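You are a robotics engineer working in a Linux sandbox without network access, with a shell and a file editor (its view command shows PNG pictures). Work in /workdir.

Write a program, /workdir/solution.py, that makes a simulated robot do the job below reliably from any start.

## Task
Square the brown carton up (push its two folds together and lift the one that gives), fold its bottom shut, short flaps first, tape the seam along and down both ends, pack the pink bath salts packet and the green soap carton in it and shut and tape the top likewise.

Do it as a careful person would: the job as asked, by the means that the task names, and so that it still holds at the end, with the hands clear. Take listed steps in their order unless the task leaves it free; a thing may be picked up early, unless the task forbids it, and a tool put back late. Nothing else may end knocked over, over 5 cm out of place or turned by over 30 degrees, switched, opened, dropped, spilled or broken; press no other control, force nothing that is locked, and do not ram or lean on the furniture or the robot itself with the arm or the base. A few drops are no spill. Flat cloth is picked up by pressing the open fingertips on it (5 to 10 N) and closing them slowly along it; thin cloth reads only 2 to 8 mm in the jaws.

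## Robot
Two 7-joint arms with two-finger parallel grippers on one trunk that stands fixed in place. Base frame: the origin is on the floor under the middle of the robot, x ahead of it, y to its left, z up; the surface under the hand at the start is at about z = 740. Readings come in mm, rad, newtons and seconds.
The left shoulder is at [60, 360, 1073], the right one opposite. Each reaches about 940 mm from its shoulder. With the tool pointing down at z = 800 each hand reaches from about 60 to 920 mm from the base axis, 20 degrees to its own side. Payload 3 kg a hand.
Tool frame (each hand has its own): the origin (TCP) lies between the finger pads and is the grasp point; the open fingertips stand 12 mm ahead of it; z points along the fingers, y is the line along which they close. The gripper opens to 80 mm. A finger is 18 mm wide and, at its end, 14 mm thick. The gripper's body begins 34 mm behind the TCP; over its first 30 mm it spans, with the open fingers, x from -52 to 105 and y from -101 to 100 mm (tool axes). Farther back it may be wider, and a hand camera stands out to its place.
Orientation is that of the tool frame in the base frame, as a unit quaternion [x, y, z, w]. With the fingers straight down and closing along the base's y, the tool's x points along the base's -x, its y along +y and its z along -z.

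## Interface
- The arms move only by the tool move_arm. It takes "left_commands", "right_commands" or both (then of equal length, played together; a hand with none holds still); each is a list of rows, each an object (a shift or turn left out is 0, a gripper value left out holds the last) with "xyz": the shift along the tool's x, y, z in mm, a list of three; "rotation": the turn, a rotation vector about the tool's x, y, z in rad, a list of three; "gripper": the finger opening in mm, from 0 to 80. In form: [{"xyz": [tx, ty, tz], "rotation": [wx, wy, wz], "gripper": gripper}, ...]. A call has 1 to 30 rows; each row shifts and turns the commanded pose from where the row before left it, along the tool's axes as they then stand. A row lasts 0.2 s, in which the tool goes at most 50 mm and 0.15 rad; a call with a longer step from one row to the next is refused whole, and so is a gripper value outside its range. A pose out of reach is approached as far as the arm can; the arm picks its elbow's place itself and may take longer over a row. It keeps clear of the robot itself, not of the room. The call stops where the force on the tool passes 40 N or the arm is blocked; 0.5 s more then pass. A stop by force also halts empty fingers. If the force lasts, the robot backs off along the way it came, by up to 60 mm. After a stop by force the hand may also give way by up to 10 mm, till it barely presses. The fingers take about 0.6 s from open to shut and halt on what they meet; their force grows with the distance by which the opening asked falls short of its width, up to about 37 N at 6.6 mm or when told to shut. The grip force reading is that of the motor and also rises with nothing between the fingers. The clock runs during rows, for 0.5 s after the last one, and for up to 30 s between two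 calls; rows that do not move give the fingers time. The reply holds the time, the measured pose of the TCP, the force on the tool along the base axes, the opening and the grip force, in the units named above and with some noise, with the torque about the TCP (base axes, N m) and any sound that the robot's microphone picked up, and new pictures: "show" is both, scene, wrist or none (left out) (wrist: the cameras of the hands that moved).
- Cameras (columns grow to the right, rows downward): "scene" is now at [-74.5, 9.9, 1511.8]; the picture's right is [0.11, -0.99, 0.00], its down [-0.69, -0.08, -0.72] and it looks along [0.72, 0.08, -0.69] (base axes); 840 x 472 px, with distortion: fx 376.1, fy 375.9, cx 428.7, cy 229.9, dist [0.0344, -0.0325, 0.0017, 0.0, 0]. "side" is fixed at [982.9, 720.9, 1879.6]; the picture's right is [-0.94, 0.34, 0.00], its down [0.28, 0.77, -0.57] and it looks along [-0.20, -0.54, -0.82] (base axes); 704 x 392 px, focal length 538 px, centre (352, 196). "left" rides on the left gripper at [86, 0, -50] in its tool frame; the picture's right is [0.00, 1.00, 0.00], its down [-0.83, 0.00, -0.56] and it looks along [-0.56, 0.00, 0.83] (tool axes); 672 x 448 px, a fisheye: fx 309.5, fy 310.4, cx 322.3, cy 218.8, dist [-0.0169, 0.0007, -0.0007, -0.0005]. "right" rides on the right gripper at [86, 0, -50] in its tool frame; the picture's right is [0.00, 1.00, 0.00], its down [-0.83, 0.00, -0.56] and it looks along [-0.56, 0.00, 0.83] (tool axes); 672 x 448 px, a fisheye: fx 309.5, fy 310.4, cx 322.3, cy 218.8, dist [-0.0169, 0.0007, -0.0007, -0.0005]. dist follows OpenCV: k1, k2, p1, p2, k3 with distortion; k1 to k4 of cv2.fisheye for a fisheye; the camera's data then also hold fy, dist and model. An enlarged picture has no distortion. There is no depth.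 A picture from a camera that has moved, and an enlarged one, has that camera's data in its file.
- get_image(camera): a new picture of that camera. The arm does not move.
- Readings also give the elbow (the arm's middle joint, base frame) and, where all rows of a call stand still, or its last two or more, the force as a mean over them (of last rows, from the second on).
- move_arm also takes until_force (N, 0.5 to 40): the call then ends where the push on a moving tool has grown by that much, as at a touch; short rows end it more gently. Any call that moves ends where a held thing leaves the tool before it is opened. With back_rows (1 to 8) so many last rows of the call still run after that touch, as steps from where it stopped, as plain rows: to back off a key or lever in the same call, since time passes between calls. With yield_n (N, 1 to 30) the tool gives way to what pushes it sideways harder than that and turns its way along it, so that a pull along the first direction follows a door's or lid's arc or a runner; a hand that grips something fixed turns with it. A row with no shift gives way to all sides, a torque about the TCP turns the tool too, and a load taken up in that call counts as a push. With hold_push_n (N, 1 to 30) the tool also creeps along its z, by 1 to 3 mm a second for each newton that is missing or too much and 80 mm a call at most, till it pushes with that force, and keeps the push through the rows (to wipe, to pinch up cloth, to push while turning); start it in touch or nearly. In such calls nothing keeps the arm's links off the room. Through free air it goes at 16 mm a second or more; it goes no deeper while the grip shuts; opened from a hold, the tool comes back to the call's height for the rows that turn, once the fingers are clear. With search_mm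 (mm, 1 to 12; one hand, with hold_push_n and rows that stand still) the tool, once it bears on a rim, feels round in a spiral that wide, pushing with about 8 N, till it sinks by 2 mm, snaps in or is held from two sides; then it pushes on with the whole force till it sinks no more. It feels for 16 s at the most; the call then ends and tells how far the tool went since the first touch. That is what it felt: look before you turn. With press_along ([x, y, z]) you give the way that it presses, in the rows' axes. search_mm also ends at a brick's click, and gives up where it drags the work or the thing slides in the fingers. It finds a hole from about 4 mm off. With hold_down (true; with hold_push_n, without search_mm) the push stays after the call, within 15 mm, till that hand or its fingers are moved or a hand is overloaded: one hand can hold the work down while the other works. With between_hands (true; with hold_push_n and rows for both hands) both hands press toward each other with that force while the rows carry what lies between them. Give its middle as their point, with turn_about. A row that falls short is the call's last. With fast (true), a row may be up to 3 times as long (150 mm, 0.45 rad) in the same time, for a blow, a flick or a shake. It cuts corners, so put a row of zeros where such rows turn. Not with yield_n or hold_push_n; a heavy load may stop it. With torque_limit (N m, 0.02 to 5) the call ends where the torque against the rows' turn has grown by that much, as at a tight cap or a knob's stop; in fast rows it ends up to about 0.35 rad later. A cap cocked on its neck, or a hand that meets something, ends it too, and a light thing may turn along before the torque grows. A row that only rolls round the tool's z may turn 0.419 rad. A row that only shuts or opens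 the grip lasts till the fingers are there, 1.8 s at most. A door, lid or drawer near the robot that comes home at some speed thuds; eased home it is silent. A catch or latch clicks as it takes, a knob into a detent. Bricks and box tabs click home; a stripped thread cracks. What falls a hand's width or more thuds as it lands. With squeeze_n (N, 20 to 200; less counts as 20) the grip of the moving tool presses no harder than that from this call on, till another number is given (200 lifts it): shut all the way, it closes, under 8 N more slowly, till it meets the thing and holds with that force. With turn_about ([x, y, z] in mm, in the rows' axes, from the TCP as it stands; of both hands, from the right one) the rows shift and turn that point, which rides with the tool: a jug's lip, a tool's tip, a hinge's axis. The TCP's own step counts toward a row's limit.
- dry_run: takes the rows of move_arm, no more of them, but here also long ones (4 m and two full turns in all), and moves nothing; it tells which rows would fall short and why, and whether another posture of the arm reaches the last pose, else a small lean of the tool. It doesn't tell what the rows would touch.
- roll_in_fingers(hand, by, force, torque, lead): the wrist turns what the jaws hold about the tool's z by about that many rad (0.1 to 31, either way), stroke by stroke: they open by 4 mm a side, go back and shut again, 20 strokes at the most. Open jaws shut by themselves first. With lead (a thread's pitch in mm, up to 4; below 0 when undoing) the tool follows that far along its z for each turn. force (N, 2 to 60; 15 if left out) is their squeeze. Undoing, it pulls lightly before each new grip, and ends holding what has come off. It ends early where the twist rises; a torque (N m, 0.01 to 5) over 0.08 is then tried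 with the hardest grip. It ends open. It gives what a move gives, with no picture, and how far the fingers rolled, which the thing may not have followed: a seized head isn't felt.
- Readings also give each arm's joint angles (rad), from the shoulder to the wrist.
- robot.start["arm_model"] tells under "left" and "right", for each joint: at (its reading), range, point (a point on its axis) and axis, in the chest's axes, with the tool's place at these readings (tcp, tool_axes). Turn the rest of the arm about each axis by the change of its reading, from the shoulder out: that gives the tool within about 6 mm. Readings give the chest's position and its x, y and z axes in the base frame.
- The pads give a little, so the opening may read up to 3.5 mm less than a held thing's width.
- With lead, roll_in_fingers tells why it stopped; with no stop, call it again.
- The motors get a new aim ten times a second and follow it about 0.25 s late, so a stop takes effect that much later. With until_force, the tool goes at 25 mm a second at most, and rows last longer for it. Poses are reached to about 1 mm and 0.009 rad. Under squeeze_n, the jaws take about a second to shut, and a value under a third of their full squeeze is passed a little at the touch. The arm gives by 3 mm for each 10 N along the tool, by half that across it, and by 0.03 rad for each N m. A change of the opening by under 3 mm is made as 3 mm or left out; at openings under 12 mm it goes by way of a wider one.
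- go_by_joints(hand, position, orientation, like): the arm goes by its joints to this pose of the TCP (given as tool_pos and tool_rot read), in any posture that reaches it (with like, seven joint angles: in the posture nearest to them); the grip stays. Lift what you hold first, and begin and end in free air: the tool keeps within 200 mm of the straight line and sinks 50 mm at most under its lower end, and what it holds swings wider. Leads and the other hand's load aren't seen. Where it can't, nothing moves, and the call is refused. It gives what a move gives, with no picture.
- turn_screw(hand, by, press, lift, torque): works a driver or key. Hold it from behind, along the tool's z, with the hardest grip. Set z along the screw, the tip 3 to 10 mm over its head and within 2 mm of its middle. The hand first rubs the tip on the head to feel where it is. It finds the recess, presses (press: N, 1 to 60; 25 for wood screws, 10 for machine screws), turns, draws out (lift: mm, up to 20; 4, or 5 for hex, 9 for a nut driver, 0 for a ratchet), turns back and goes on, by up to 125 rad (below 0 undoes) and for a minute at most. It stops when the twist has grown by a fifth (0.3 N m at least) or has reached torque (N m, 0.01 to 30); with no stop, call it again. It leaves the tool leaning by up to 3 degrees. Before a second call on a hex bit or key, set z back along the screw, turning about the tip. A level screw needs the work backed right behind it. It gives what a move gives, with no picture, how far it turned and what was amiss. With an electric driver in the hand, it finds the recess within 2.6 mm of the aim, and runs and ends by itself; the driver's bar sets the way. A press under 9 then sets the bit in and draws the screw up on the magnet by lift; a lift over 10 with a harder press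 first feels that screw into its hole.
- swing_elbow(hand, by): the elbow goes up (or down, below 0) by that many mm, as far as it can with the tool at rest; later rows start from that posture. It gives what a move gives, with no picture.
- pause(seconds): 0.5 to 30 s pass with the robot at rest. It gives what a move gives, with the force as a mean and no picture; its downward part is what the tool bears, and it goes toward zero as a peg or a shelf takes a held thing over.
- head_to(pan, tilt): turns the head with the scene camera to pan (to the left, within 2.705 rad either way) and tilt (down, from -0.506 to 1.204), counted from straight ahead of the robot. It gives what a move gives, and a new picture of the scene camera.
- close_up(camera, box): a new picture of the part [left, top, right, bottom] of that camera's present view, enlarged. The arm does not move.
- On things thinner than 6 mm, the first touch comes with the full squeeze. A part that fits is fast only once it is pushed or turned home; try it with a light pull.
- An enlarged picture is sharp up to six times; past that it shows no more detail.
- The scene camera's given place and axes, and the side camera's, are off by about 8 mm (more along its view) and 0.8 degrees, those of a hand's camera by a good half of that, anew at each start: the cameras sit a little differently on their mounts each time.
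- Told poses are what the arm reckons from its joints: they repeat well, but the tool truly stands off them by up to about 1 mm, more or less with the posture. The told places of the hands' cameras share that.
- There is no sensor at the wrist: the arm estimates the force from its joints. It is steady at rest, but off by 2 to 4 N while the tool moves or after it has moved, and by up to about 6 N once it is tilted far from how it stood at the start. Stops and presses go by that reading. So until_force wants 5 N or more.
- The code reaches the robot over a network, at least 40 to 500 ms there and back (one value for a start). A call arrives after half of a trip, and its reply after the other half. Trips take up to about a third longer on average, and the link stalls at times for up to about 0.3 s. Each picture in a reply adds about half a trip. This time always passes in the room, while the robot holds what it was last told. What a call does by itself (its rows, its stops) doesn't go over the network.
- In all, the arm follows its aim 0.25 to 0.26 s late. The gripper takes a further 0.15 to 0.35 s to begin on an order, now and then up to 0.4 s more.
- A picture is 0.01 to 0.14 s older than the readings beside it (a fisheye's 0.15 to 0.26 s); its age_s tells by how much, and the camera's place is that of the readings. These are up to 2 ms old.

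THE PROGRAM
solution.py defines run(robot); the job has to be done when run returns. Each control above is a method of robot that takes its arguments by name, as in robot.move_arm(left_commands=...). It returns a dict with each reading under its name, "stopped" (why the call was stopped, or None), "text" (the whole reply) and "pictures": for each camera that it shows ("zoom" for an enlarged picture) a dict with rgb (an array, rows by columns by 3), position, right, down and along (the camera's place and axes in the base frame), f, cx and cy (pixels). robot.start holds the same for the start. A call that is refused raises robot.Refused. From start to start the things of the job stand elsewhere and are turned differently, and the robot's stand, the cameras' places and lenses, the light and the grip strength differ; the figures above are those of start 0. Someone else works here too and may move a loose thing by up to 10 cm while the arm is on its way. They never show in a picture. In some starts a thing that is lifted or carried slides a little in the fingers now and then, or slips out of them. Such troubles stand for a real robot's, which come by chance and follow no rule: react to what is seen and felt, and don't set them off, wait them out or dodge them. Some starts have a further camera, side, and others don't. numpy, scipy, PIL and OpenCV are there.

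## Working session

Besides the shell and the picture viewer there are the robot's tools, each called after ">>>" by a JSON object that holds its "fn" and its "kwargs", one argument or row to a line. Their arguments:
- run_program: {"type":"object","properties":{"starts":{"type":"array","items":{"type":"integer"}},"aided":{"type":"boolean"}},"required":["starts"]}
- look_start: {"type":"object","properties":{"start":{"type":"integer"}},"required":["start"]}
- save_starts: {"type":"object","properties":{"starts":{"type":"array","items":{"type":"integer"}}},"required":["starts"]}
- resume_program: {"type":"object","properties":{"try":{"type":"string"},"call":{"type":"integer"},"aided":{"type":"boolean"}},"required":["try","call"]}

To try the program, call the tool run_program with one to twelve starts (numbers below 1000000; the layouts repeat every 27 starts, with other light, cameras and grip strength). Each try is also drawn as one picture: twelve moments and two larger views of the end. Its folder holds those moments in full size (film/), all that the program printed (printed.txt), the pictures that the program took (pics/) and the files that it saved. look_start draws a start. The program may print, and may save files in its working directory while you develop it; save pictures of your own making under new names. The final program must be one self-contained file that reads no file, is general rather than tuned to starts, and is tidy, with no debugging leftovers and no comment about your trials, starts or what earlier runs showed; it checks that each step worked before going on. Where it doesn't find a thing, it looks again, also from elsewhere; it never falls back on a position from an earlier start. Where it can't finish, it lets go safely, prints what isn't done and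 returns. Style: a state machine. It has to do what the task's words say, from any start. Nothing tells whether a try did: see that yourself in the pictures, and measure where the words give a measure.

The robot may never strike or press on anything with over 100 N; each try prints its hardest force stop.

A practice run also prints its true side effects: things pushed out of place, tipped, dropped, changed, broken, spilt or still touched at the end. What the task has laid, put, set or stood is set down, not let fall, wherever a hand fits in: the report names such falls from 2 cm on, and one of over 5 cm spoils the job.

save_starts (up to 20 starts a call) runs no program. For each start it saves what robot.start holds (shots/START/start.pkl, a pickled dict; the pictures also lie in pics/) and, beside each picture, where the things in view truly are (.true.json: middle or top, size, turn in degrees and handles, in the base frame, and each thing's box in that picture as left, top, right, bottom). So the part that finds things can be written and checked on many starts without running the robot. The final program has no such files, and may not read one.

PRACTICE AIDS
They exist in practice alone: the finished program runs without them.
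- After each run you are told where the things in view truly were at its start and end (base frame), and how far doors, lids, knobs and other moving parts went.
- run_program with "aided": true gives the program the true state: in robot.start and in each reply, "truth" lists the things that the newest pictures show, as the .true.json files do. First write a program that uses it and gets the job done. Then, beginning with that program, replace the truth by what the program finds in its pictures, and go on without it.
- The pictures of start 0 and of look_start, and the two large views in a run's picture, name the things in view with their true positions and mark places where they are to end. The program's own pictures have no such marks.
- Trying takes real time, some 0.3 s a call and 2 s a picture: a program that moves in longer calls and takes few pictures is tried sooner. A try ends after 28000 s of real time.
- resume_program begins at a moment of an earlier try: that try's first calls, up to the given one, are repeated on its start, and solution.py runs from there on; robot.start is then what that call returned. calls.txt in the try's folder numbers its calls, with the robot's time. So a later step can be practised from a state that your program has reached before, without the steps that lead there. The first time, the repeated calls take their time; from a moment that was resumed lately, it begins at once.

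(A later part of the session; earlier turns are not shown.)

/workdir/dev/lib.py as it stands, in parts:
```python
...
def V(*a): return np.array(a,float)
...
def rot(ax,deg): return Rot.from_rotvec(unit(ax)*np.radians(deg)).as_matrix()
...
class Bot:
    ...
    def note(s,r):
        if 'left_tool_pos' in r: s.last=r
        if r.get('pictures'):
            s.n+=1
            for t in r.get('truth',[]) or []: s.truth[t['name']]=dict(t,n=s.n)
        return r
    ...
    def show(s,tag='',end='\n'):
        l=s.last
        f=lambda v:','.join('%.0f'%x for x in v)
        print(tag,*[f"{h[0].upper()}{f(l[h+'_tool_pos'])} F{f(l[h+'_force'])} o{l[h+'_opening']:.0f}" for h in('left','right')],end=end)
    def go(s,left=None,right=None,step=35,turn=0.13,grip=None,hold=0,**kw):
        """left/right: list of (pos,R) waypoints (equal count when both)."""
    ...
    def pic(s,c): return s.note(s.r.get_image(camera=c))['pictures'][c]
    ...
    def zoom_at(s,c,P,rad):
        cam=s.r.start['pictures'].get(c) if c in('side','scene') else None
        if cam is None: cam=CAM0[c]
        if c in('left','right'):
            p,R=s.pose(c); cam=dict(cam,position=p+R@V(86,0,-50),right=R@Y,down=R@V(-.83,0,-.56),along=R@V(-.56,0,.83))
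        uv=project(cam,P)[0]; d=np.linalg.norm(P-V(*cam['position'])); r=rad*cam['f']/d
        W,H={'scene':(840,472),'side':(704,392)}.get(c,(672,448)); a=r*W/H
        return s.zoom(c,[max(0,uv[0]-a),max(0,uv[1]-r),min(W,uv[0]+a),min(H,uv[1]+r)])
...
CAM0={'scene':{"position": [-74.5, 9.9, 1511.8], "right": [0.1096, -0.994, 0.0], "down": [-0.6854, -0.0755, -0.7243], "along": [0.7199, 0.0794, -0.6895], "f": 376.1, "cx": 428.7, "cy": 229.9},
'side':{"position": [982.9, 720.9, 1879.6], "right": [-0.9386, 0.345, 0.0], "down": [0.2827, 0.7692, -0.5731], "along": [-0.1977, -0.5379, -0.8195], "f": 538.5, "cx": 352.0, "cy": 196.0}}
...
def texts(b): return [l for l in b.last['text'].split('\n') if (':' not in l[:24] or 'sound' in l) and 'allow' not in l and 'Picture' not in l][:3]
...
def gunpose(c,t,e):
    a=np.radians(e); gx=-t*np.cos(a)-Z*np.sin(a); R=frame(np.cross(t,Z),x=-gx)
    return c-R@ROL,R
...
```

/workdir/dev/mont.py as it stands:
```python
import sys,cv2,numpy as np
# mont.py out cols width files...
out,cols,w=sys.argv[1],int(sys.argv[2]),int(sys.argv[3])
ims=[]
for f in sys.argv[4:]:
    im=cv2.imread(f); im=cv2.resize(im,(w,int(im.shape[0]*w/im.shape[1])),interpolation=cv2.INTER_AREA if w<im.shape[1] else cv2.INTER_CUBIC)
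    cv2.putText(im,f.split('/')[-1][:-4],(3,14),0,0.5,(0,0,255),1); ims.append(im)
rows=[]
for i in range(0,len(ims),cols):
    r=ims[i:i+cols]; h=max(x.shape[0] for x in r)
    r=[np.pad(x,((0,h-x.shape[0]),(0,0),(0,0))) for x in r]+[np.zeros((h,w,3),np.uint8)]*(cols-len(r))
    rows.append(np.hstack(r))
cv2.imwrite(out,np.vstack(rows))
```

```bash
cd /workdir; cat dev/lib.py; cat dev/kin.py; cat dev/mk.sh
```

```text
import numpy as np, cv2, pickle
from scipy.spatial.transform import Rotation as Rot
np.set_printoptions(precision=1, suppress=True, linewidth=170)
X,Y,Z=np.eye(3)
def V(*a): return np.array(a,float)
def unit(v): v=np.asarray(v,float); return v/np.linalg.norm(v)
def rot(ax,deg): return Rot.from_rotvec(unit(ax)*np.radians(deg)).as_matrix()
def frame(z,x=None,y=None):
    z=unit(z)
    if y is None:
        x=unit(x-z*np.dot(x,z)); y=np.cross(z,x)
    else:
        y=unit(y-z*np.dot(y,z)); x=np.cross(y,z)
    return np.column_stack([x,y,z])
DOWN=frame(-Z,y=Y)
class Bot:
    def __init__(s,robot):
        s.r=robot; s.last=dict(robot.start); s.truth={}; s.n=0; s.cmd={}; s.note(robot.start)
        s.kin={h:Kin(m,V(0,0,1073)) for h,m in robot.start.get('arm_model',MODEL).items()}
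        for k in('scene','side'):
            if k in robot.start.get('pictures',{}): CAM0[k]={a:v for a,v in robot.start['pictures'][k].items() if a!='rgb'}
    def note(s,r):
        if 'left_tool_pos' in r: s.last=r
        if r.get('pictures'):
            s.n+=1
            for t in r.get('truth',[]) or []: s.truth[t['name']]=dict(t,n=s.n)
        return r
    def pose(s,h): return V(*s.last[h+'_tool_pos']), Rot.from_quat(s.last[h+'_tool_rot']).as_matrix()
    def force(s,h): return V(*s.last[h+'_force'])
    def q(s,h): return V(*s.last[h+'_joint angles'])
    def show(s,tag='',end='\n'):
        l=s.last
        f=lambda v:','.join('%.0f'%x for x in v)
        print(tag,*[f"{h[0].upper()}{f(l[h+'_tool_pos'])} F{f(l[h+'_force'])} o{l[h+'_opening']:.0f}" for h in('left','right')],end=end)
    def go(s,left=None,right=None,step=35,turn=0.13,grip=None,hold=0,**kw):
        """left/right: list of (pos,R) waypoints (equal count when both)."""
        way={h:([w] if isinstance(w,tuple) else list(w)) for h,w in(('left',left),('right',right)) if w is not None}
        cur={h:s.cmd.get(h) or s.pose(h) for h in way}; rows={h:[] for h in way}
        for i in range(max(len(w) for w in way.values())):
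            seg={}
            for h in way:
                p,R=way[h][min(i,len(way[h])-1)]
                p=cur[h][0] if p is None else p; R=cur[h][1] if R is None else R
                seg[h]=(p-cur[h][0],Rot.from_matrix(cur[h][1].T@R).as_rotvec())
            n=max(1,max(int(np.ceil(max(np.linalg.norm(d)/step,np.linalg.norm(w)/turn)-1e-6)) for d,w in seg.values()))
            for h,(d,w) in seg.items():
                p,R=cur[h]; dR=Rot.from_rotvec(w/n).as_matrix()
                for k in range(n):
                    rows[h].append({'xyz':(R.T@d/n).tolist(),'rotation':(w/n).tolist()}); R=R@dR
                cur[h]=(p+d,R)
        for h in way:
            rows[h]+=[{'xyz':[0,0,0]} for _ in range(hold)]
            if grip and h in grip: rows[h][0]['gripper']=grip[h]
        N=len(next(iter(rows.values()))); show=kw.pop('show',None)
        k=int(np.ceil(N/30)); c=int(np.ceil(N/k))
        for i in range(0,N,c):
            a={h+'_commands':rows[h][i:i+c] for h in way}
            if show and i+c>=N: a['show']=show
            r=s.note(s.r.move_arm(**a,**kw))
            if r['stopped']: print('STOP',r['stopped'][11:70]); s.cmd={}; break
        else:
            for h in way:
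                s.cmd[h]=None if h+' hand out of reach' in r['text'] or kw.get('hold_push_n') or kw.get('yield_n') else cur[h]
                p,R=s.pose(h); e=np.linalg.norm(p-cur[h][0]); a=Rot.from_matrix(R.T@cur[h][1]).magnitude()
                if e>15 or a>0.12: print('SHORT',h,'%.0f %.2f'%(e,a),s.q(h),[l for l in r['text'].split('\n') if ':' not in l[:24]][:2])
        return r
    def swing(s,grip=None,**goal):
        way={}
        for h,(p,R,like) in goal.items():
            k=s.kin[h]; q0=s.q(h); q1,ok=k.ik(p,R,q0 if like is None else V(*like)); p0=s.pose(h)[0]
            if not ok: print('NOIK',h,q1)
            way[h]=[(p0+(p-p0)*f,k.fk(q0+(q1-q0)*f)[1] if f<1 else R) for f in np.linspace(0,1,7)[1:]]
        return s.go(grip=grip,**way)
    def grip(s,left=None,right=None,**kw):
        a={h+'_commands':[{'gripper':g}] for h,g in(('left',left),('right',right)) if g is not None}
        return s.note(s.r.move_arm(**a,**kw))
    def joints(s,h,p,R,like=None):
        a=dict(hand=h,position=list(map(float,p)),orientation=Rot.from_matrix(R).as_quat().tolist())
        if like is not None: a['like']=list(map(float,like))
        return s.note(s.r.go_by_joints(**a))
    def pic(s,c): return s.note(s.r.get_image(camera=c))['pictures'][c]
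    def zoom(s,c,box): return s.note(s.r.close_up(camera=c,box=[int(b) for b in box]))['pictures']['zoom']
    def zoom_at(s,c,P,rad):
        cam=s.r.start['pictures'].get(c) if c in('side','scene') else None
        if cam is None: cam=CAM0[c]
        if c in('left','right'):
            p,R=s.pose(c); cam=dict(cam,position=p+R@V(86,0,-50),right=R@Y,down=R@V(-.83,0,-.56),along=R@V(-.56,0,.83))
        uv=project(cam,P)[0]; d=np.linalg.norm(P-V(*cam['position'])); r=rad*cam['f']/d
        W,H={'scene':(840,472),'side':(704,392)}.get(c,(672,448)); a=r*W/H
        return s.zoom(c,[max(0,uv[0]-a),max(0,uv[1]-r),min(W,uv[0]+a),min(H,uv[1]+r)])
    def state(s,tag=''):
        T=s.truth; f=lambda v:','.join('%.0f'%x for x in v)
        g=lambda n:('%.0f'%T['brown carton '+n]['now']+('' if T['brown carton '+n].get('n')==s.n else '?')) if 'brown carton '+n in T else '-'
        c=T.get('brown carton'); i=T.get('brown carton inside')
        print(tag,'C',c and f"{f(c['centre'])} y{c['yaw']:.0f} t{c['tilt']}{'' if c.get('n')==s.n else '?'}",'in',i and f(i['top']),'wall',g('left wall'),g('back wall'),*[e[0]+':'+' '.join(g(f'{k} {e} flap') for k in('left','right','front','back')) for e in('bottom','top')])
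CAM0={'scene':{"position": [-74.5, 9.9, 1511.8], "right": [0.1096, -0.994, 0.0], "down": [-0.6854, -0.0755, -0.7243], "along": [0.7199, 0.0794, -0.6895], "f": 376.1, "cx": 428.7, "cy": 229.9},
'side':{"position": [982.9, 720.9, 1879.6], "right": [-0.9386, 0.345, 0.0], "down": [0.2827, 0.7692, -0.5731], "along": [-0.1977, -0.5379, -0.8195], "f": 538.5, "cx": 352.0, "cy": 196.0}}
CAM0['left']=CAM0['right']={"f": 309.5, "cx": 322.3, "cy": 218.8, "fy": 310.4, "dist": [-0.0169, 0.0007, -0.0007, -0.0005], "model": "fisheye"}
def project(cam,P):
    P=np.atleast_2d(P); M=np.array([cam['right'],cam['down'],cam['along']],float)
    c=(P-np.array(cam['position'],float))@M.T
    if cam.get('model')=='fisheye':
        r=np.hypot(c[:,0],c[:,1])+1e-9; th=np.arctan2(r,c[:,2]); k=cam['dist']
        td=th*(1+k[0]*th**2+k[1]*th**4+k[2]*th**6+k[3]*th**8); x,y=c[:,0]*td/r,c[:,1]*td/r
    else:
        x,y=c[:,0]/c[:,2],c[:,1]/c[:,2]
        if cam.get('dist') is not None:
            k1,k2,p1,p2,k3=cam['dist']; r2=x*x+y*y; g=1+k1*r2+k2*r2**2+k3*r2**3
            x,y=x*g+2*p1*x*y+p2*(r2+2*x*x),y*g+p1*(r2+2*y*y)+2*p2*x*y
    return np.column_stack([cam['cx']+cam['f']*x,cam['cy']+cam.get('fy',cam['f'])*y])
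def square(b,A,ex,top=80,dbg=None):
    eu=np.cross(Z,ex)
    def hands(th,tilt_extra,press):
        a=np.radians(th); 
        psi=np.degrees(np.arctan2(150*np.sin(a),210+150*np.cos(a)))
        t=min(psi+tilt_extra,27); Q=rot(eu,-t); tr=np.radians(t)
        RL=Q@frame(-Z,x=-ex); RR=Q@frame(-Z,x=ex)
        h=0.5+3*np.cos(tr)+15*np.sin(tr)
        xl=0 if th<15 else min(max((h-4)/np.tan(a)-4/np.sin(a),-4),2)
        pl=A+ex*(xl+press/2)+Z*h-RL@V(-9,0,9)
        c=A+Z*4+rot(eu,-tilt_extra)@(ex*(210+150*np.cos(a))+Z*150*np.sin(a))
        pr=c+Q@ex*(3*np.sin(a)-press/2)-RR@V(-9,0,4)
        return (pl,RL),(pr,RR)
    (pl,RL),(pr,RR)=hands(2,-0.8,-24); pr[2]=753
    b.go(left=[(pl+Z*150,RL),(pl+Z*20,RL)],right=[(pr+Z*150,RR),(pr+Z*20,RR)],grip={'left':50,'right':50})
    b.go(left=(pl,RL),right=(pr,RR),step=8,hold=2)
    b.go(left=(pl+ex*18,RL),right=(pr-ex*18,RR),step=4,hold=2); b.show('touch')
    for th,te,pr in ((2,4,8),(2,5,8),(8,4,8),(20,2,4),(40,1,2),(60,1,0),(top,1,0)):
        l,r=hands(th,te,pr); b.go(left=l,right=r,step=8,turn=0.04,hold=2)
        if dbg: dbg(th)
    l,r=hands(30,1,-10);l2,r2=hands(55,1,0)
    b.go(left=[(None,None),(None,None)],right=[r2,r],step=10)
    b.go(left=(b.pose('left')[0]-ex*20+Z*30,None),right=(b.pose('right')[0]+ex*30+Z*30,None),step=10)
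MODEL={'left': {'at': [0.22201, 0.28571, 0.1131, 1.82788, -0.03718, 1.03027, 0.35011], 'range': [[-2.86234, 2.86234], [-1.72788, 1.72788], [-2.86234, 2.86234], [0.10472, 3.03687], [-2.86234, 2.86234], [-0.57596, 3.12414], [-3.64774, 2.07694]], 'point': [[60.0, 360.0, 0.0], [60.0, 360.0, 0.0], [146.9, 340.4, 303.2], [221.6, 314.0, 280.1], [571.8, 189.5, 153.1], [571.8, 189.5, 153.1], [654.4, 159.4, 46.1]], 'axis': [[0.0, 0.0, -1.0], [0.2202, 0.9755, 0.0], [-0.275, 0.0621, -0.9594], [0.3244, 0.9454, -0.0318], [-0.8054, 0.2937, 0.5148], [0.3426, 0.9395, 0.0001], [0.0002, -0.0002, 1.0]], 'slides': [False, False, False, False, False, False, False], 'tcp': [654.4, 159.4, -53.9], 'tool_axes': [[-1.0, -0.0003, 0.0002], [-0.0003, 1.0, 0.0002], [-0.0002, 0.0002, -1.0]]}, 'right': {'at': [0.08011, 0.06859, -0.00576, 2.07101, 0.00105, 1.0013, 0.0747], 'range': [[-2.86234, 2.86234], [-1.72788, 1.72788], [-2.86234, 2.86234], [0.10472, 3.03687], [-2.86234, 2.86234], [-0.57596, 3.12414], [-3.64774, 2.07694]], 'point': [[60.0, -360.0, 0.0], [60.0, -360.0, 0.0], [81.6, -358.3, 315.3], [163.7, -352.2, 309.6], [530.6, -324.9, 172.3], [530.6, -324.9, 172.3], [618.4, -318.3, 65.3]], 'axis': [[0.0, 0.0, 1.0], [-0.0801, 0.9968, 0.0], [0.0683, 0.0055, 0.9977], [-0.0743, 0.9972, -0.0004], [0.8402, 0.0624, -0.5387], [-0.0737, 0.9973, 0.0005], [0.0006, 0.0006, -1.0]], 'slides': [False, False, False, False, False, False, False], 'tcp': [618.5, -318.2, -34.7], 'tool_axes': [[-1.0, 0.0008, -0.0006], [0.0008, 1.0, 0.0006], [0.0006, 0.0006, -1.0]]}}
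def carton(b):
    """centre of the tube and its long axis, from the truth (standing)."""
    T=b.truth; l=V(*T['brown carton left wall']['centre']); r=V(*T['brown carton right wall']['centre'])
    return (l+r)/2, unit((r-l)*V(1,1,0))
def flap_pose(hinge,inward,R,al,r,corners,gap=0):
    a=np.radians(al); n=-inward*np.cos(a)+Z*np.sin(a); d=inward*np.sin(a)+Z*np.cos(a)
    c=np.array([R@k for k in corners]); h=c@n; w=np.exp(-(h-h.min())/1.5); m=(w@c)/w.sum()
    return hinge+d*(r-m@d)+n*(3.5+gap-h.min()),R
def pitched(d,pitch,up=1):
    a=np.radians(pitch); z=d*np.cos(a)-Z*np.sin(a)
    return frame(z,x=(Z*np.cos(a)+d*np.sin(a))*up)
def boxpose(b):
    T=b.truth; g=lambda n:V(*T['brown carton'+n]['centre'])
    ex=rot(Z,T['brown carton']['yaw'])@X; c=g('')
    o=[n for n in(' back wall',' left wall',' right wall') if 'brown carton'+n in T]; o=max(o,key=lambda n:T['brown carton'+n]['n'])
    ew=np.cross(Z,ex); ew=ew*np.sign((g(o)-c)@ew)
    return c+ew*76.75,ex
def texts(b): return [l for l in b.last['text'].split('\n') if (':' not in l[:24] or 'sound' in l) and 'allow' not in l and 'Picture' not in l][:3]
ROL=V(-181,-34.5,-3)
def gunpose(c,t,e):
    a=np.radians(e); gx=-t*np.cos(a)-Z*np.sin(a); R=frame(np.cross(t,Z),x=-gx)
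    return c-R@ROL,R
def getgun(b):
    t=b.truth['red tape gun']; G=V(*t['centre']); gx=rot(Z,t['yaw'])@X; gy=np.cross(Z,gx)
    p=G-40*gx-16.5*gy-Z*3; R=frame(-Z,x=-gx)
    b.swing(right=(p+Z*200,R,[0.2,0.3,0,1.9,0,0.9,0.2]),grip={'right':50})
    b.go(right=(p+Z*40,R)); b.go(right=(p,R),step=15,hold=2); b.grip(right=0)
    b.go(right=(p+Z*40,R),step=6); b.go(right=(p+Z*260,R),step=15)
class Kin:
    def __init__(s,model,chest):
        s.at=V(*model['at']); s.lo,s.hi=np.array(model['range']).T
        s.pt=np.array(model['point'])+chest; s.ax=np.array([unit(a) for a in model['axis']])
        s.tcp=V(*model['tcp'])+chest; s.R0=Rot.from_matrix(np.array(model['tool_axes']).T).as_matrix()
    def fk(s,q):
        R=np.eye(3); t=np.zeros(3); P=[];A=[]
        for Q,p,a in zip(Rot.from_rotvec(s.ax*(q-s.at)[:,None]).as_matrix(),s.pt,s.ax):
            P.append(R@p+t); A.append(R@a); t=t+R@(p-Q@p); R=R@Q
        return R@s.tcp+t,R@s.R0,np.array(P),np.array(A)
    def ik(s,p,R,q0,it=60,rest=None):
        q=np.array(q0,float)
        for i in range(it):
            pp,RR,P,A=s.fk(q)
            e=np.r_[(p-pp)/300,Rot.from_matrix(R@RR.T).as_rotvec()]
            if np.linalg.norm(e)<1e-3 and i>=8: break
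            J=np.vstack([np.cross(A,pp-P).T/300,A.T])
            Ji=J.T@np.linalg.inv(J@J.T+1e-3*np.eye(6))
            g=0.02*(1/(q-s.lo+0.05)**2-1/(s.hi-q+0.05)**2)
            if rest is not None: g=g+0.2*(rest-q)
            d=Ji@e+(np.eye(7)-np.linalg.pinv(J)@J)@np.clip(g,-.2,.2)*(i<it-10)
            q=np.clip(q+d*min(1,0.4/np.abs(d).max()),s.lo+0.02,s.hi-0.02)
        return q,np.linalg.norm(e)<5e-3
    def margin(s,q): return np.minimum(q-s.lo,s.hi-q).min()
#!/bin/bash
# usage: mk.sh exp.py [more]
cd /workdir/dev; cat lib.py "$@" > /workdir/solution.py; python3 -m py_compile /workdir/solution.py
```

```bash
cd /workdir/dev; for f in e5 e6 e7 e8 e12 e13 e15 e16 e17 e18 off; do echo "#### $f"; cat $f.py; done
```

```text
#### e5
def run(robot):
    b=Bot(robot); b.note(robot.pause(seconds=0.5)); b.pic('scene')
    CAM0['scene']={a:v for a,v in b.pic('scene').items() if a!='rgb'}
    ex=-Y; eu=X; C=V(704,-183,740)
    def st(k):
        b.show(k,''); b.zoom_at('scene',C+ex*20+Z*130,190); b.state()
    pl,RL=b.pose('left'); pr,RR=b.pose('right')
    cl=pl+RL@V(-9,0,9); cr=pr+RR@V(-9,0,5)
    for d in (5,15,25,35,45,55,45,30,15,5):
        a=np.radians(d)
        l=cl+ex*(210*(1-np.cos(a))+4)+Z*210*np.sin(a)
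        R1=rot(eu,-min(d,20))@RL; R2=rot(eu,0.7*d)@RR
        b.go(left=(l-R1@V(-9,0,9),R1),right=(cr-R2@V(-9,0,5),R2),step=8,turn=0.04,hold=2); st(d)
        if b.last['stopped']: break
#### e6
def run(robot):
    b=Bot(robot); b.note(robot.pause(seconds=0.5))
    CAM0['scene']={a:v for a,v in b.pic('scene').items() if a!='rgb'}
    t=b.truth['brown carton']; C=V(*t['centre']); C[2]=740; ex=rot(Z,t['yaw'])@X; eu=np.cross(Z,ex)
    def st(k,P=None):
        b.show(k,''); b.zoom_at('scene',(C if P is None else P)+Z*130,190); b.state()
    b.go(left=(b.pose('left')[0]-ex*30+Z*20,None),right=(b.pose('right')[0]+ex*40+Z*20,None),step=10)
    M=C+Z*122
    def hands(M,ex,a,half):
        Q=rot(-ex,a)
        return (M-ex*(half+12),Q@frame(ex,x=Z)),(M+ex*(half+12),Q@frame(-ex,x=Z))
    l,r=hands(M,ex,-20,109+30)
    b.go(left=(l[0]+Z*140-ex*60,None),right=(r[0]+Z*140+ex*60,None),grip={'left':40,'right':40})
    b.swing(left=(l[0]+Z*130-ex*30,l[1],[0.1,0.9,0.3,1.7,1.8,1.2,0.2]),right=(r[0]+Z*130+ex*30,r[1],[-0.2,0.8,0,1.9,1.4,1.7,0.2]))
    b.go(left=l,right=r,hold=2); b.show('near')
    l,r=hands(M,ex,-20,109-4); b.go(left=l,right=r,step=5,hold=2); st('squeeze')
    M2=V(660,-200,740+125.5); ex2=-Y
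    way=[hands(M+Z*70,ex,-20,105)]+[hands(M+Z*70+(M2-M)*V(1,1,0)*f,ex2,-20+90*f,105) for f in(.25,.5,.75,1)]
    b.go(left=[w[0] for w in way],right=[w[1] for w in way],step=20,hold=2); st('turned')
    M2[0]+=0
    l,r=hands(M2+Z*1,ex2,70,105); b.go(left=l,right=r,step=10,hold=2); st('down')
    print(b.q('left'),b.q('right'))
    l,r=hands(M2+Z*1,ex2,70,140); b.go(left=l,right=r,step=10,hold=2); 
    l,r=hands(M2+Z*200,ex2,0,160); b.go(left=l,right=r); st('free')
#### e7
def run(robot):
    b=Bot(robot); b.note(robot.pause(seconds=0.5))
    CAM0['scene']={a:v for a,v in b.pic('scene').items() if a!='rgb'}
    C=V(614.5,-199,916.5); ex=rot(Z,-89)@X; ew=np.cross(Z,ex)
    def st(k):
        b.show(k,''); b.zoom_at('scene',C,170); b.state()
    cor=[V(0,14,12),V(0,-14,12)]
    def P(al,r,gap=0):
        o={}
        for h,s in(('left',1),('right',-1)):
            inw=ex*s; R=frame(inw*np.cos(np.radians(50))-Z*np.sin(np.radians(50)),x=-ew)
            o[h]=flap_pose(C-inw*105-ew*12,inw,R,al,r,cor,gap)
        return o
    p=P(0,45,25)
    b.swing(left=(p['left'][0]+Z*80,p['left'][1],[0.1,0.6,0.3,1.7,1.0,1.0,-1]),right=(p['right'][0]+Z*80,p['right'][1],[-0.2,0.6,0,1.9,0.8,1.3,-1]),grip={'left':0,'right':0})
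    b.go(**p,hold=2); b.show('near')
    def path(pts):
        w=[P(*a) for a in pts]; b.go(left=[x['left'] for x in w],right=[x['right'] for x in w],step=6,hold=2)
    path([(0,45),(15,45),(30,45),(45,45)]); st(45)
    path([(60,42),(75,38),(90,34)]); st(90)
    path([(60,42),(30,45),(20,45)]); st('back')
    path([(60,42),(90,34),(105,30),(120,28)]); st(120)
    path([(135,27)]); st(135)
    path([(145,27)]); st(145)
    path([(120,28),(90,34),(60,45)]); st('back')
#### e8
def run(robot):
    b=Bot(robot); b.note(robot.pause(seconds=0.5))
    CAM0['scene']={a:v for a,v in b.pic('scene').items() if a!='rgb'}
    C=V(616,-199.5,916.5); ex=rot(Z,-89)@X; ew=np.cross(Z,ex)
    def st(k):
        b.show(k,''); b.zoom_at('scene',C,170); b.state()
    def P(i,z,pitch=78,op=80):
        o={}
        for h,s in(('left',1),('right',-1)):
            inw=ex*s; R=frame(inw*np.cos(np.radians(pitch))-Z*np.sin(np.radians(pitch)),x=-ew)
            k=V(0,op/2*np.sign((R@Y)@inw),12)
            o[h]=(C-inw*105-ew*12+inw*i+Z*z-R@k,R)
        return o
    def path(pts,**kw):
        w=[P(*a) for a in pts]; b.go(left=[x['left'] for x in w],right=[x['right'] for x in w],step=6,hold=2,**kw)
    b.go(**P(0,70,50,0),grip={'left':80,'right':80})
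    path([(30,40)]); 
    path([(30,0),(27,-20)]); st('a')
    robot.pause(seconds=15)
    path([(30,0),(30,35)]); st('after 15s')
    path([(30,0),(27,-20),(22,-28)]); st('b')
    path([(15,-32)]); st('c')
    path([(27,-20),(30,0),(30,35)]); st('back')
    robot.pause(seconds=15); st('15s')
#### e12
def run(robot):
    b=Bot(robot); b.note(robot.pause(seconds=0.5))
    CAM0['scene']={a:v for a,v in b.pic('scene').items() if a!='rgb'}
    C=V(616,-199.5,916.5); ex=rot(Z,-89)@X; ew=np.cross(Z,ex)
    def st(k):
        b.show(k,''); b.zoom_at('scene',C,170); b.state()
    b.go(left=(b.pose('left')[0]+Z*100+Y*100,None),right=(b.pose('right')[0]+Z*100,None))
    # pinch near long flap
    p=C-ew*76.75+Z*62; R=frame(-Z,x=ex)
    b.swing(right=(p+Z*70,R,None),left=(V(550,200,1100),DOWN,None),grip={'right':50}); print(b.q('right'))
    b.go(right=(p,R),step=15); b.grip(right=0,squeeze_n=20); st('pinch')
    C2=V(660,-200,916.5)
    way=[(C+(C2-C)*max(0,2*f-1)+rot(Z,70*f)@(p-C),rot(Z,70*f)@R) for f in np.linspace(0,1,9)[1:]]
    b.go(right=way,step=10,turn=0.08,hold=2); C=C2; st('yawed')
    b.grip(right=50,squeeze_n=200); b.go(right=(b.pose('right')[0]+Z*80,None)); st('free')
    c,ex=boxpose(b); C=V(c[0],c[1],920); d=np.cross(Z,ex); print(C,ex)
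    corners=[V(-9,0,9),V(-6,0,12),V(6,0,12)]
    def P(al,gap=0,r=45):
        return {h:flap_pose(C-inw*75,inw,pitched(inw,30),al,r,corners,gap) for h,inw in(('left',-d),('right',d))}
    w=P(0,40); 
    b.swing(left=(w['left'][0]+Z*80,w['left'][1],[0.1,0.9,0.3,1.7,1.8,1.2,0.2]),right=(w['right'][0]+Z*80,w['right'][1],[-0.2,0.8,0,1.9,1.4,1.7,0.2]),grip={'left':40,'right':40})
    b.go(**w); b.go(**P(0,5),step=10); st('ready')
    for als in((15,30,45),(60,75,88),(93,)):
        w=[P(a) for a in als]; b.go(left=[x['left'] for x in w],right=[x['right'] for x in w],step=6,hold=2); st(als[-1])
    w=[P(a) for a in (70,50,30)]+[P(30,40)]; b.go(left=[x['left'] for x in w],right=[x['right'] for x in w],step=10,hold=2); st('back')
#### e13
def run(robot):
    b=Bot(robot); b.note(robot.pause(seconds=0.5))
    for k in('scene','side'): CAM0[k]={a:v for a,v in b.pic(k).items() if a!='rgb'}
    C=V(666,-189.5,923); t=-rot(Z,-19)@X; d=np.cross(t,Z)
    def st(k):
        b.show(k,''); print(b.last['right_wrist_torque'],texts(b),end=' '); b.zoom_at('scene',C-t*30,140); b.state()
    b.go(left=(b.pose('left')[0]+Z*50+d*100,None))
    R=pitched(-t,55,-1); k=R@V(7,0,11)
    L=lambda s,z:(C+t*s+Z*z-k,R)
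    b.swing(left=(V(560,60,1080),DOWN,[0.3,0.2,0,2.0,0,1.0,0.3]),grip={'left':56}); print(b.q('left'))
    b.swing(left=(*L(25,100),None)); print(b.q('left'))
    b.go(left=L(25,45)); b.go(left=L(25,-3),step=6,hold=3); st('hold')
    G=lambda s,z,e:gunpose(C+t*s+Z*z,t,e)
    b.swing(right=(*gunpose(C-t*150+Z*40-d*100,t,90),[-0.2,1.0,0.2,1.2,1.6,1.1,0.8]))
    b.go(right=G(-150,40,90),step=15); b.go(right=G(-140,-50,90),step=15,hold=2); st('near'); print(b.q('right'),b.truth['red tape gun'])
    b.go(right=G(-115,-50,90),step=4,hold=3); st('press')
    b.go(right=G(-115,-20,90),step=4,hold=2); st('up')
    b.go(right=[G(-115,0,90),G(-113,7,90),G(-107,10,90)],step=4,hold=2); st('corner')
    b.go(right=G(-70,10,90),step=5,hold=2); st('top')
#### e15
def run(robot):
    b=Bot(robot); b.note(robot.pause(seconds=0.5))
    for k in('scene','side'): CAM0[k]={a:v for a,v in b.pic(k).items() if a!='rgb'}
    C=V(665,-190,923); t=-rot(Z,-19)@X; d=np.cross(t,Z)
    def st(k,s):
        b.show(k,''); print(b.last['right_wrist_torque'],texts(b),end=' '); b.zoom_at('left',C+t*s,90); b.zoom_at('scene',C,140); b.state()
    G=lambda s,z,e:gunpose(C+t*s+Z*z,t,e)
    b.go(left=(b.pose('left')[0]+Z*50+t*40,None),step=10)
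    b.go(left=(C+d*250+Z*150+t*40,None))
    print(b.note(robot.swing_elbow(hand='left',by=400))['left_elbow'],b.q('left'))
    b.swing(left=(C+d*190+Z*40-t*40,pitched(-d,0),[0.1,0.9,0.3,1.7,1.8,1.2,0.2])); st('look',-60)
    b.go(right=G(-20,8,90),step=5,hold=2); st('top',-40)
#### e16
def run(robot):
    b=Bot(robot); b.note(robot.pause(seconds=0.5))
    for k in('scene','side'): CAM0[k]={a:v for a,v in b.pic(k).items() if a!='rgb'}
    C=V(664.3,-189.5,920); t=-rot(Z,-19)@X; d=np.cross(t,Z)
    p,R=b.pose('right'); b.cmd['right']=(p-Z*4,R)
    def st(k):
        b.show(k,''); print(b.last['right_wrist_torque'],texts(b),end=' '); b.zoom_at('left',C+t*115-Z*20,65); print(b.truth['brown carton inside']['top'],b.truth['red tape gun']['centre'])
    G=lambda s,z,e:gunpose(C+t*s+Z*z,t,e)
    R=pitched(-d,8); k=R@V(-9,0,9)
    L=lambda z:(C+d*70+t*135+Z*z-k,R)
    b.go(left=L(25),grip={'left':80}); b.go(left=L(-8),step=5,hold=2); b.show('hold2')
    e=0
    b.go(right=[G(40,9,45),G(102,7,e)],step=6,hold=2); st('end')
    b.go(right=[G(112,5,e),G(118,-2,e),G(119,-10,e)],step=3,hold=2); st('corner')
    for s,z in((118,-20),(116.5,-35),(115,-55)):
        b.go(right=G(s,z,e),step=4,hold=2); st(z)
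    b.go(right=G(135,-55,e),step=3,hold=2); st('off')
#### e17
def run(robot):
    b=Bot(robot); b.note(robot.pause(seconds=0.5))
    for k in('scene','side'): CAM0[k]={a:v for a,v in b.pic(k).items() if a!='rgb'}
    C=V(667,-190,920); t=-rot(Z,-19)@X; d=np.cross(t,Z)
    def st(k):
        b.show(k,''); print(b.last['right_wrist_torque'],texts(b),end=' '); b.zoom_at('left',C+t*115-Z*40,45); print(b.truth['brown carton inside']['top'],b.truth['red tape gun']['centre'])
    G=lambda s,z,e:gunpose(C+t*s+Z*z,t,e)
    for e in (50,60,70,80):
        a=np.radians(e); s=108.3+max(12,-11*np.cos(a)+25*np.sin(a))-2
        b.go(right=G(s,-55,e),step=8,turn=0.05,hold=2); st(e)
    b.go(right=G(145,-55,80),step=4,hold=2); st('off')
    b.go(right=G(180,-30,80),step=4,hold=2); st('off')
    b.zoom_at('scene',C+t*108-Z*30,80)
#### e18
def run(robot):
    b=Bot(robot); b.note(robot.pause(seconds=0.5))
    for k in('scene','side'): CAM0[k]={a:v for a,v in b.pic(k).items() if a!='rgb'}
    C=V(690,-192,920); t=-rot(Z,-12)@X; d=np.cross(t,Z)
    b.go(left=(b.pose('left')[0]+Z*30+d*100,None),right=(b.pose('right')[0]+Z*50-Y*330+X*60,None),step=20)
    b.zoom_at('scene',C+t*30-Z*20,130); b.zoom_at('side',C,130); b.state()
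    b.swing(left=(C-t*130+d*170+Z*30,pitched(-d,0),None)); b.zoom_at('left',C-t*100-Z*20,80); b.pic('left')
#### off
import pickle
exec(open('/workdir/dev/lib.py').read()); exec(open('/workdir/dev/kin.py').read())
S=pickle.load(open('/workdir/shots/2/start.pkl','rb'))
K={h:Kin(S['arm_model'][h],V(0,0,1073)) for h in('left','right')}
def sols(h,p,R,n=30):
    k=K[h]; rng=np.random.default_rng(0); out=[]
    for i in range(n):
        q0=k.at if i==0 else np.clip(k.at+rng.normal(size=7)*V(.6,.4,.6,.3,1.5,.7,1.5),k.lo,k.hi)
        q,ok=k.ik(p,R,q0)
        if ok and all(np.abs(q-o).max()>0.6 for o in out): out.append(q)
    return out
def rep(h,p,R,n=12):
    for q in sols(h,p,R,n): print(h,np.round(q,2).tolist(),'m %.2f'%K[h].margin(q),'elbow',K[h].fk(q)[2][3],'wrist',K[h].fk(q)[2][4])
```

View /workdir/start0/pics/000_scene.png

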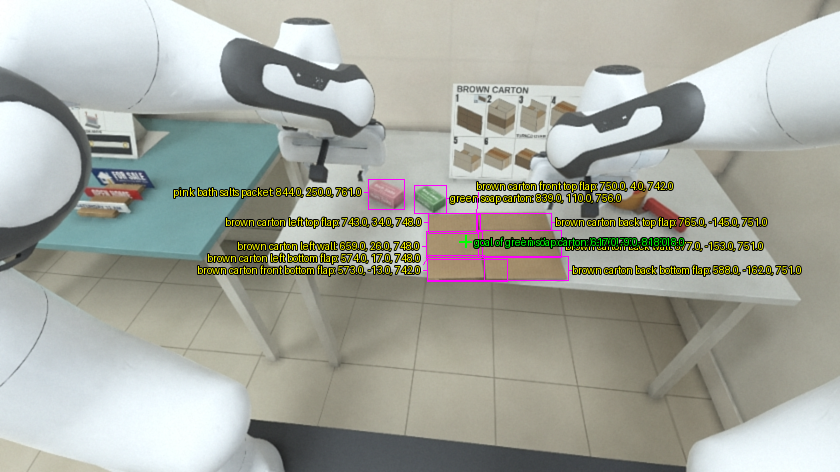

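```bash
cd /workdir/dev; cat > e19.py <<'E'
def run(robot):
    b=Bot(robot); b.note(robot.pause(seconds=0.5))
    for k in('scene','side'): CAM0[k]={a:v for a,v in b.pic(k).items() if a!='rgb'}
    C=V(668,-188,920); t=-rot(Z,-17)@X; d=np.cross(t,Z)
    def st(k):
        b.show(k,''); print(texts(b),end=' '); b.zoom_at('left',C+t*120-Z*40,45); print(b.truth['brown carton inside']['top'])
    G=lambda s,z,e:gunpose(C+t*s+Z*z,t,e)
    b.go(right=G(122,-55,0),step=8,turn=0.05,hold=2); st(0)
    for e in (20,30,40,45,50,55,60):
        a=np.radians(e); s=108.3+max(12,-11*np.cos(a)+25*np.sin(a))+1
        b.go(right=G(s,-55,e),step=8,turn=0.05,hold=2); st(e)
    b.go(right=G(145,-55,60),step=4,hold=2); st('off')
    b.go(right=G(180,-30,60),step=4,hold=2); st('off')
    b.zoom_at('scene',C+t*108-Z*30,80)
E
./mk.sh kin.py e19.py; tail -3 ../runs/032_start2/calls.txt | cut -c1-150
```

```text
195 378.1 s close_up
196 380.9 s move_arm
197 381.2 s close_up
```

>>> {"fn": "resume_program", "kwargs": {
  "try": "032_start2",
  "call": 197,
  "aided": true
}}

```text
start 2: the program ran to its end; ended at 412 s after 24 calls; force stops 0; side effects: carton back bottom is still touched; tape gun is still touched; picture: runs/033_start2/film.png
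truly, at the start (base frame, mm): brown carton middle [705.0, -175.0, 742.0], turned -90.0 degrees; pink bath salts packet middle [881.0, 32.0, 761.0], turned -58.0 degrees; brown carton inside top [660.0, -175.0, 818.0], turned -90.0 degrees; green soap carton middle [578.0, 64.0, 756.0], turned 20.0 degrees; brown carton back bottom flap middle [616.0, -325.0, 751.0], turned to 0.0 degrees (shut 90.0, open 0.0); brown carton right bottom flap middle [620.0, -355.0, 744.0], turned to -0.0 degrees (shut 90.0, open 0.0); brown carton back wall middle [705.0, -325.0, 751.0], turned to 178.0 degrees (shut 90.0, open 0.0); brown carton front bottom flap middle [616.0, -175.0, 742.0], turned to 0.0 degrees (shut 90.0, open 0.0); brown carton back top flap middle [794.0, -325.0, 751.0], turned to 0.0 degrees (shut 90.0, open 0.0); brown carton left bottom flap middle [620.0, -145.0, 748.0], turned to 0.0 degrees (shut 90.0, open 0.0); brown carton left wall middle [705.0, -145.0, 748.0], turned to 2.0 degrees (shut 90.0, open 0.0); brown carton front top flap middle [794.0, -175.0, 742.0], turned to 0.0 degrees (shut 90.0, open 0.0); brown carton left top flap middle [790.0, -145.0, 748.0], turned to 0.0 degrees (shut 90.0, open 0.0); red tape gun middle [744.0, -586.0, 769.0], turned 10.0 degrees
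truly, at the end (base frame, mm): brown carton middle [646.0, -261.0, 867.0], turned -17.0 degrees; pink bath salts packet middle [881.0, 32.0, 761.0], turned -58.0 degrees; brown carton inside top [668.0, -188.0, 911.0], turned -17.0 degrees; green soap carton middle [578.0, 64.0, 756.0], turned 20.0 degrees; red tape gun middle [470.0, -127.0, 1039.0], turned -17.0 degrees; brown carton left wall middle [567.0, -157.0, 866.0], turned to 88.9 degrees (shut 90.0, open 0.0); brown carton left bottom flap middle [604.0, -169.0, 913.0], turned to 89.7 degrees (shut 90.0, open 0.0); brown carton back bottom flap middle [682.0, -152.0, 917.0], turned to 89.9 degrees (shut 90.0, open 0.0); brown carton back wall middle [693.0, -115.0, 866.0], turned to 91.1 degrees (shut 90.0, open 0.0); brown carton left top flap middle [567.0, -158.0, 781.0], turned to -0.0 degrees (shut 90.0, open 0.0); brown carton front bottom flap middle [657.0, -225.0, 917.0], turned to 89.9 degrees (shut 90.0, open 0.0); brown carton back top flap middle [693.0, -116.0, 778.0], turned to 0.7 degrees (shut 90.0, open 0.0); brown carton right bottom flap middle [736.0, -207.0, 913.0], turned to 89.7 degrees (shut 90.0, open 0.0); brown carton front top flap middle [647.0, -261.0, 778.0], turned to 1.1 degrees (shut 90.0, open 0.0); brown carton right wall middle [772.0, -219.0, 867.0], turned to 88.9 degrees (shut 90.0, open 0.0); brown carton right top flap middle [772.0, -219.0, 782.0], turned to -0.0 degrees (shut 90.0, open 0.0)
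truly, parts that move: brown carton back bottom flap turns from 90 (shut) to 0 (open) degrees: 0 at the start, 0 to 90.1 on the way, 89.9 at the end; brown carton right bottom flap turns from 90 (shut) to 0 (open) degrees: -0 at the start, -0 to 89.8 on the way, 89.7 at the end; brown carton back wall turns from 90 (shut) to 0 (open) degrees: 178 at the start, 91.1 to 178 on the way, 91.1 at the end; brown carton front bottom flap turns from 90 (shut) to 0 (open) degrees: 0 at the start, 0 to 90.1 on the way, 89.9 at the end; brown carton back top flap turns from 90 (shut) to 0 (open) degrees: 0 at the start, 0 to 1.1 on the way, 0.7 at the end; brown carton left bottom flap turns from 90 (shut) to 0 (open) degrees: 0 at the start, 0 to 89.8 on the way, 89.7 at the end; brown carton left wall turns from 90 (shut) to 0 (open) degrees: 2 at the start, 2 to 88.9 on the way, 88.9 at the end; brown carton front top flap turns from 90 (shut) to 0 (open) degrees: 0 at the start, 0 to 1.2 on the way, 1.1 at the end
0 L564,-72,928 F-1,0,12 o80 R379,-97,900 F-2,-3,-1 o22[] [668.0, -188.0, 911.0]
20 L564,-72,928 F-1,1,12 o80 R401,-103,960 F-1,-3,-3 o22[] [668.0, -188.0, 911.0]
30 L564,-72,928 F-1,0,12 o80 R420,-108,986 F0,-4,1 o22[] [668.0, -188.0, 911.0]
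40 L564,-72,928 F-1,0,12 o80 R441,-115,1009 F1,-3,-1 o22[] [668.0, -188.0, 911.0]
45 L564,-72,928 F-1,0,12 o80 R453,-119,1018 F1,-2,-3 o22[] [668.0, -188.0, 911.0]
50 L564,-72,928 F-1,0,12 o80 R466,-123,1026 F0,-2,-1 o22[] [668.0, -188.0, 911.0]
55 L564,-72,928 F-1,0,12 o80 R478,-126,1033 F0,-2,-1 o22[] [668.0, -188.0, 911.0]
60 L564,-72,928 F-1,0,12 o80 R490,-130,1039 F-1,-2,0 o22[] [668.0, -188.0, 911.0]
off L564,-72,928 F-1,0,12 o80 R472,-124,1040 F1,-4,-1 o22[] [668.0, -188.0, 911.0]
off L564,-72,928 F-1,0,12 o80 R438,-114,1065 F2,-2,0 o22[] [668.0, -188.0, 911.0]
```

```bash
cd /workdir; ls runs/033_start2/pics | grep png | tail -13; python3 dev/mont.py /tmp/m.png 4 380 $(ls runs/033_start2/pics/*zoom.png | tail -11)
```

```text
252_scene.png
253_side.png
255_zoom.png
257_zoom.png
259_zoom.png
261_zoom.png
263_zoom.png
265_zoom.png
267_zoom.png
270_zoom.png
272_zoom.png
274_zoom.png
275_zoom.png
```

View /tmp/m.png

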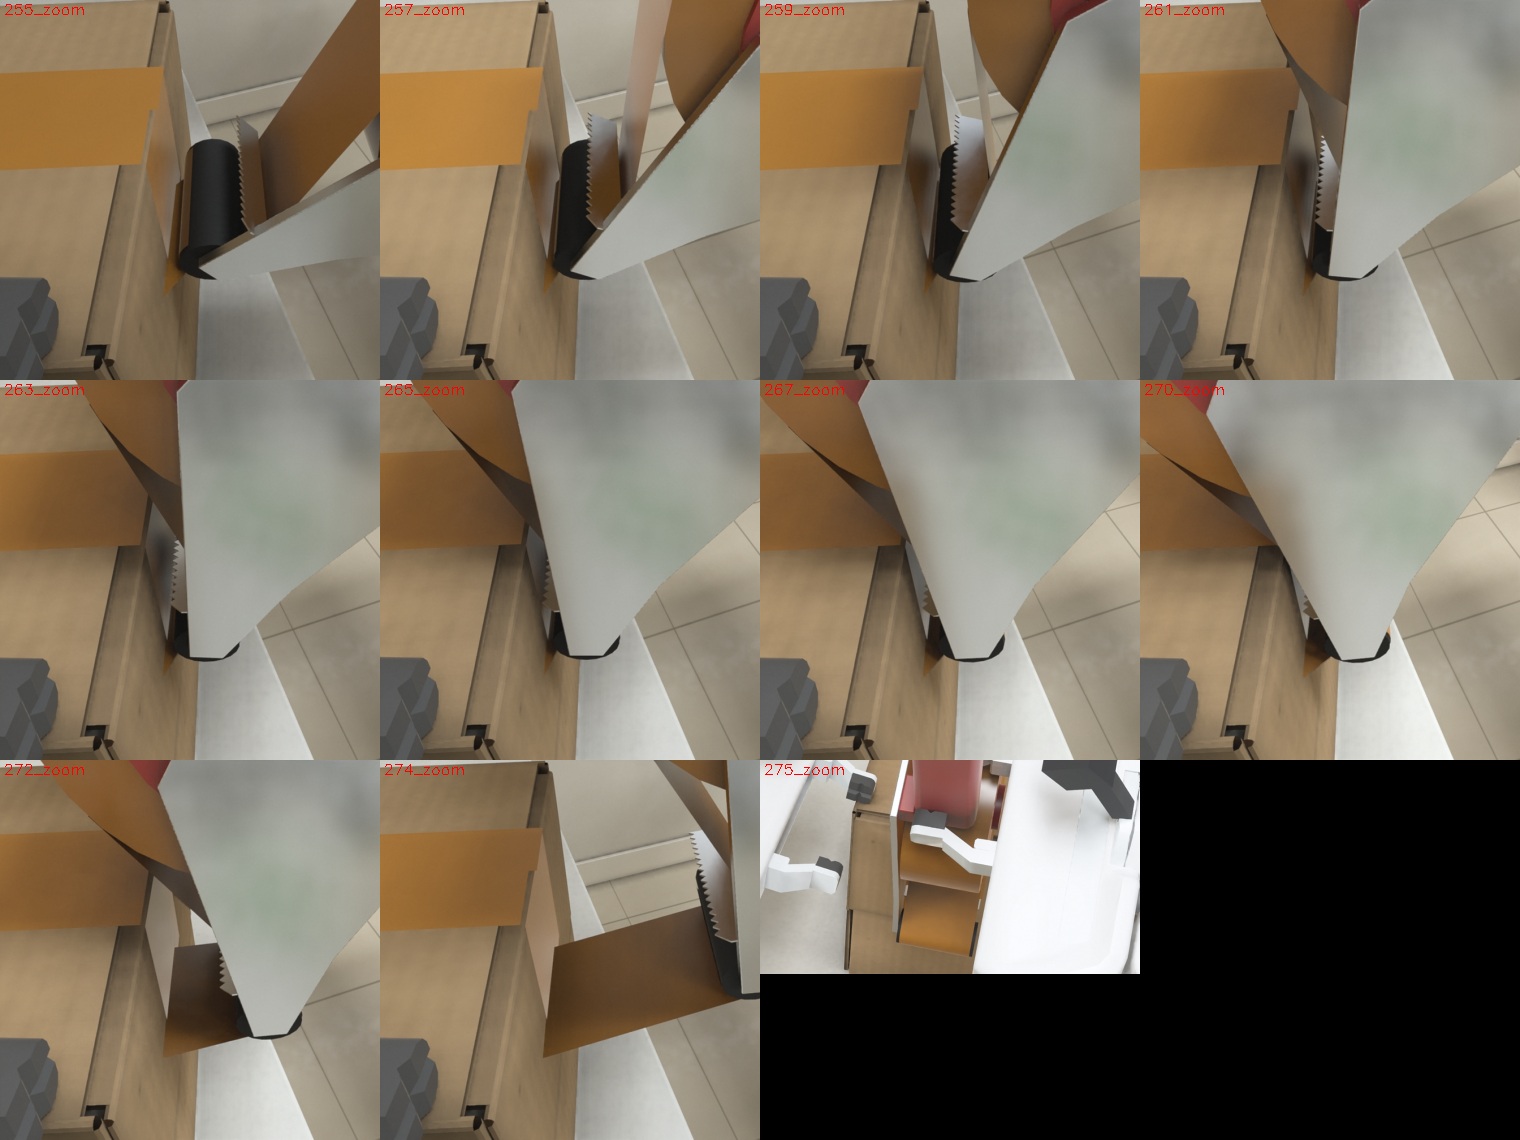

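```bash
cd /workdir/dev; cat > e19.py <<'E'
def run(robot):
    b=Bot(robot); b.note(robot.pause(seconds=0.5))
    for k in('scene','side'): CAM0[k]={a:v for a,v in b.pic(k).items() if a!='rgb'}
    C=V(668,-188,920); t=-rot(Z,-17)@X; d=np.cross(t,Z)
    G=lambda s,z,e:gunpose(C+t*s+Z*z,t,e)
    for e,pen in ((55,1),(55,4),(62,2),(62,5),(70,2),(70,5),(80,3)):
        a=np.radians(e); s=108.3+max(12,-11*np.cos(a)+25*np.sin(a))-pen
        b.go(right=G(s+15,-55,e),step=15,turn=0.1)
        b.go(right=G(s,-55,e),step=4,turn=0.05,hold=3); b.show((e,pen),''); print(texts(b),end=' ')
        b.go(right=G(s+30,-55,e),step=8,hold=2)
        b.zoom_at('left',C+t*125-Z*40,45); p=V(*b.truth['brown carton inside']['top']); print(p); C[:2]=p[:2]
E
./mk.sh kin.py e19.py; tail -1 ../runs/033_start2/calls.txt | cut -c1-150
```

```text
221 411.4 s close_up
```

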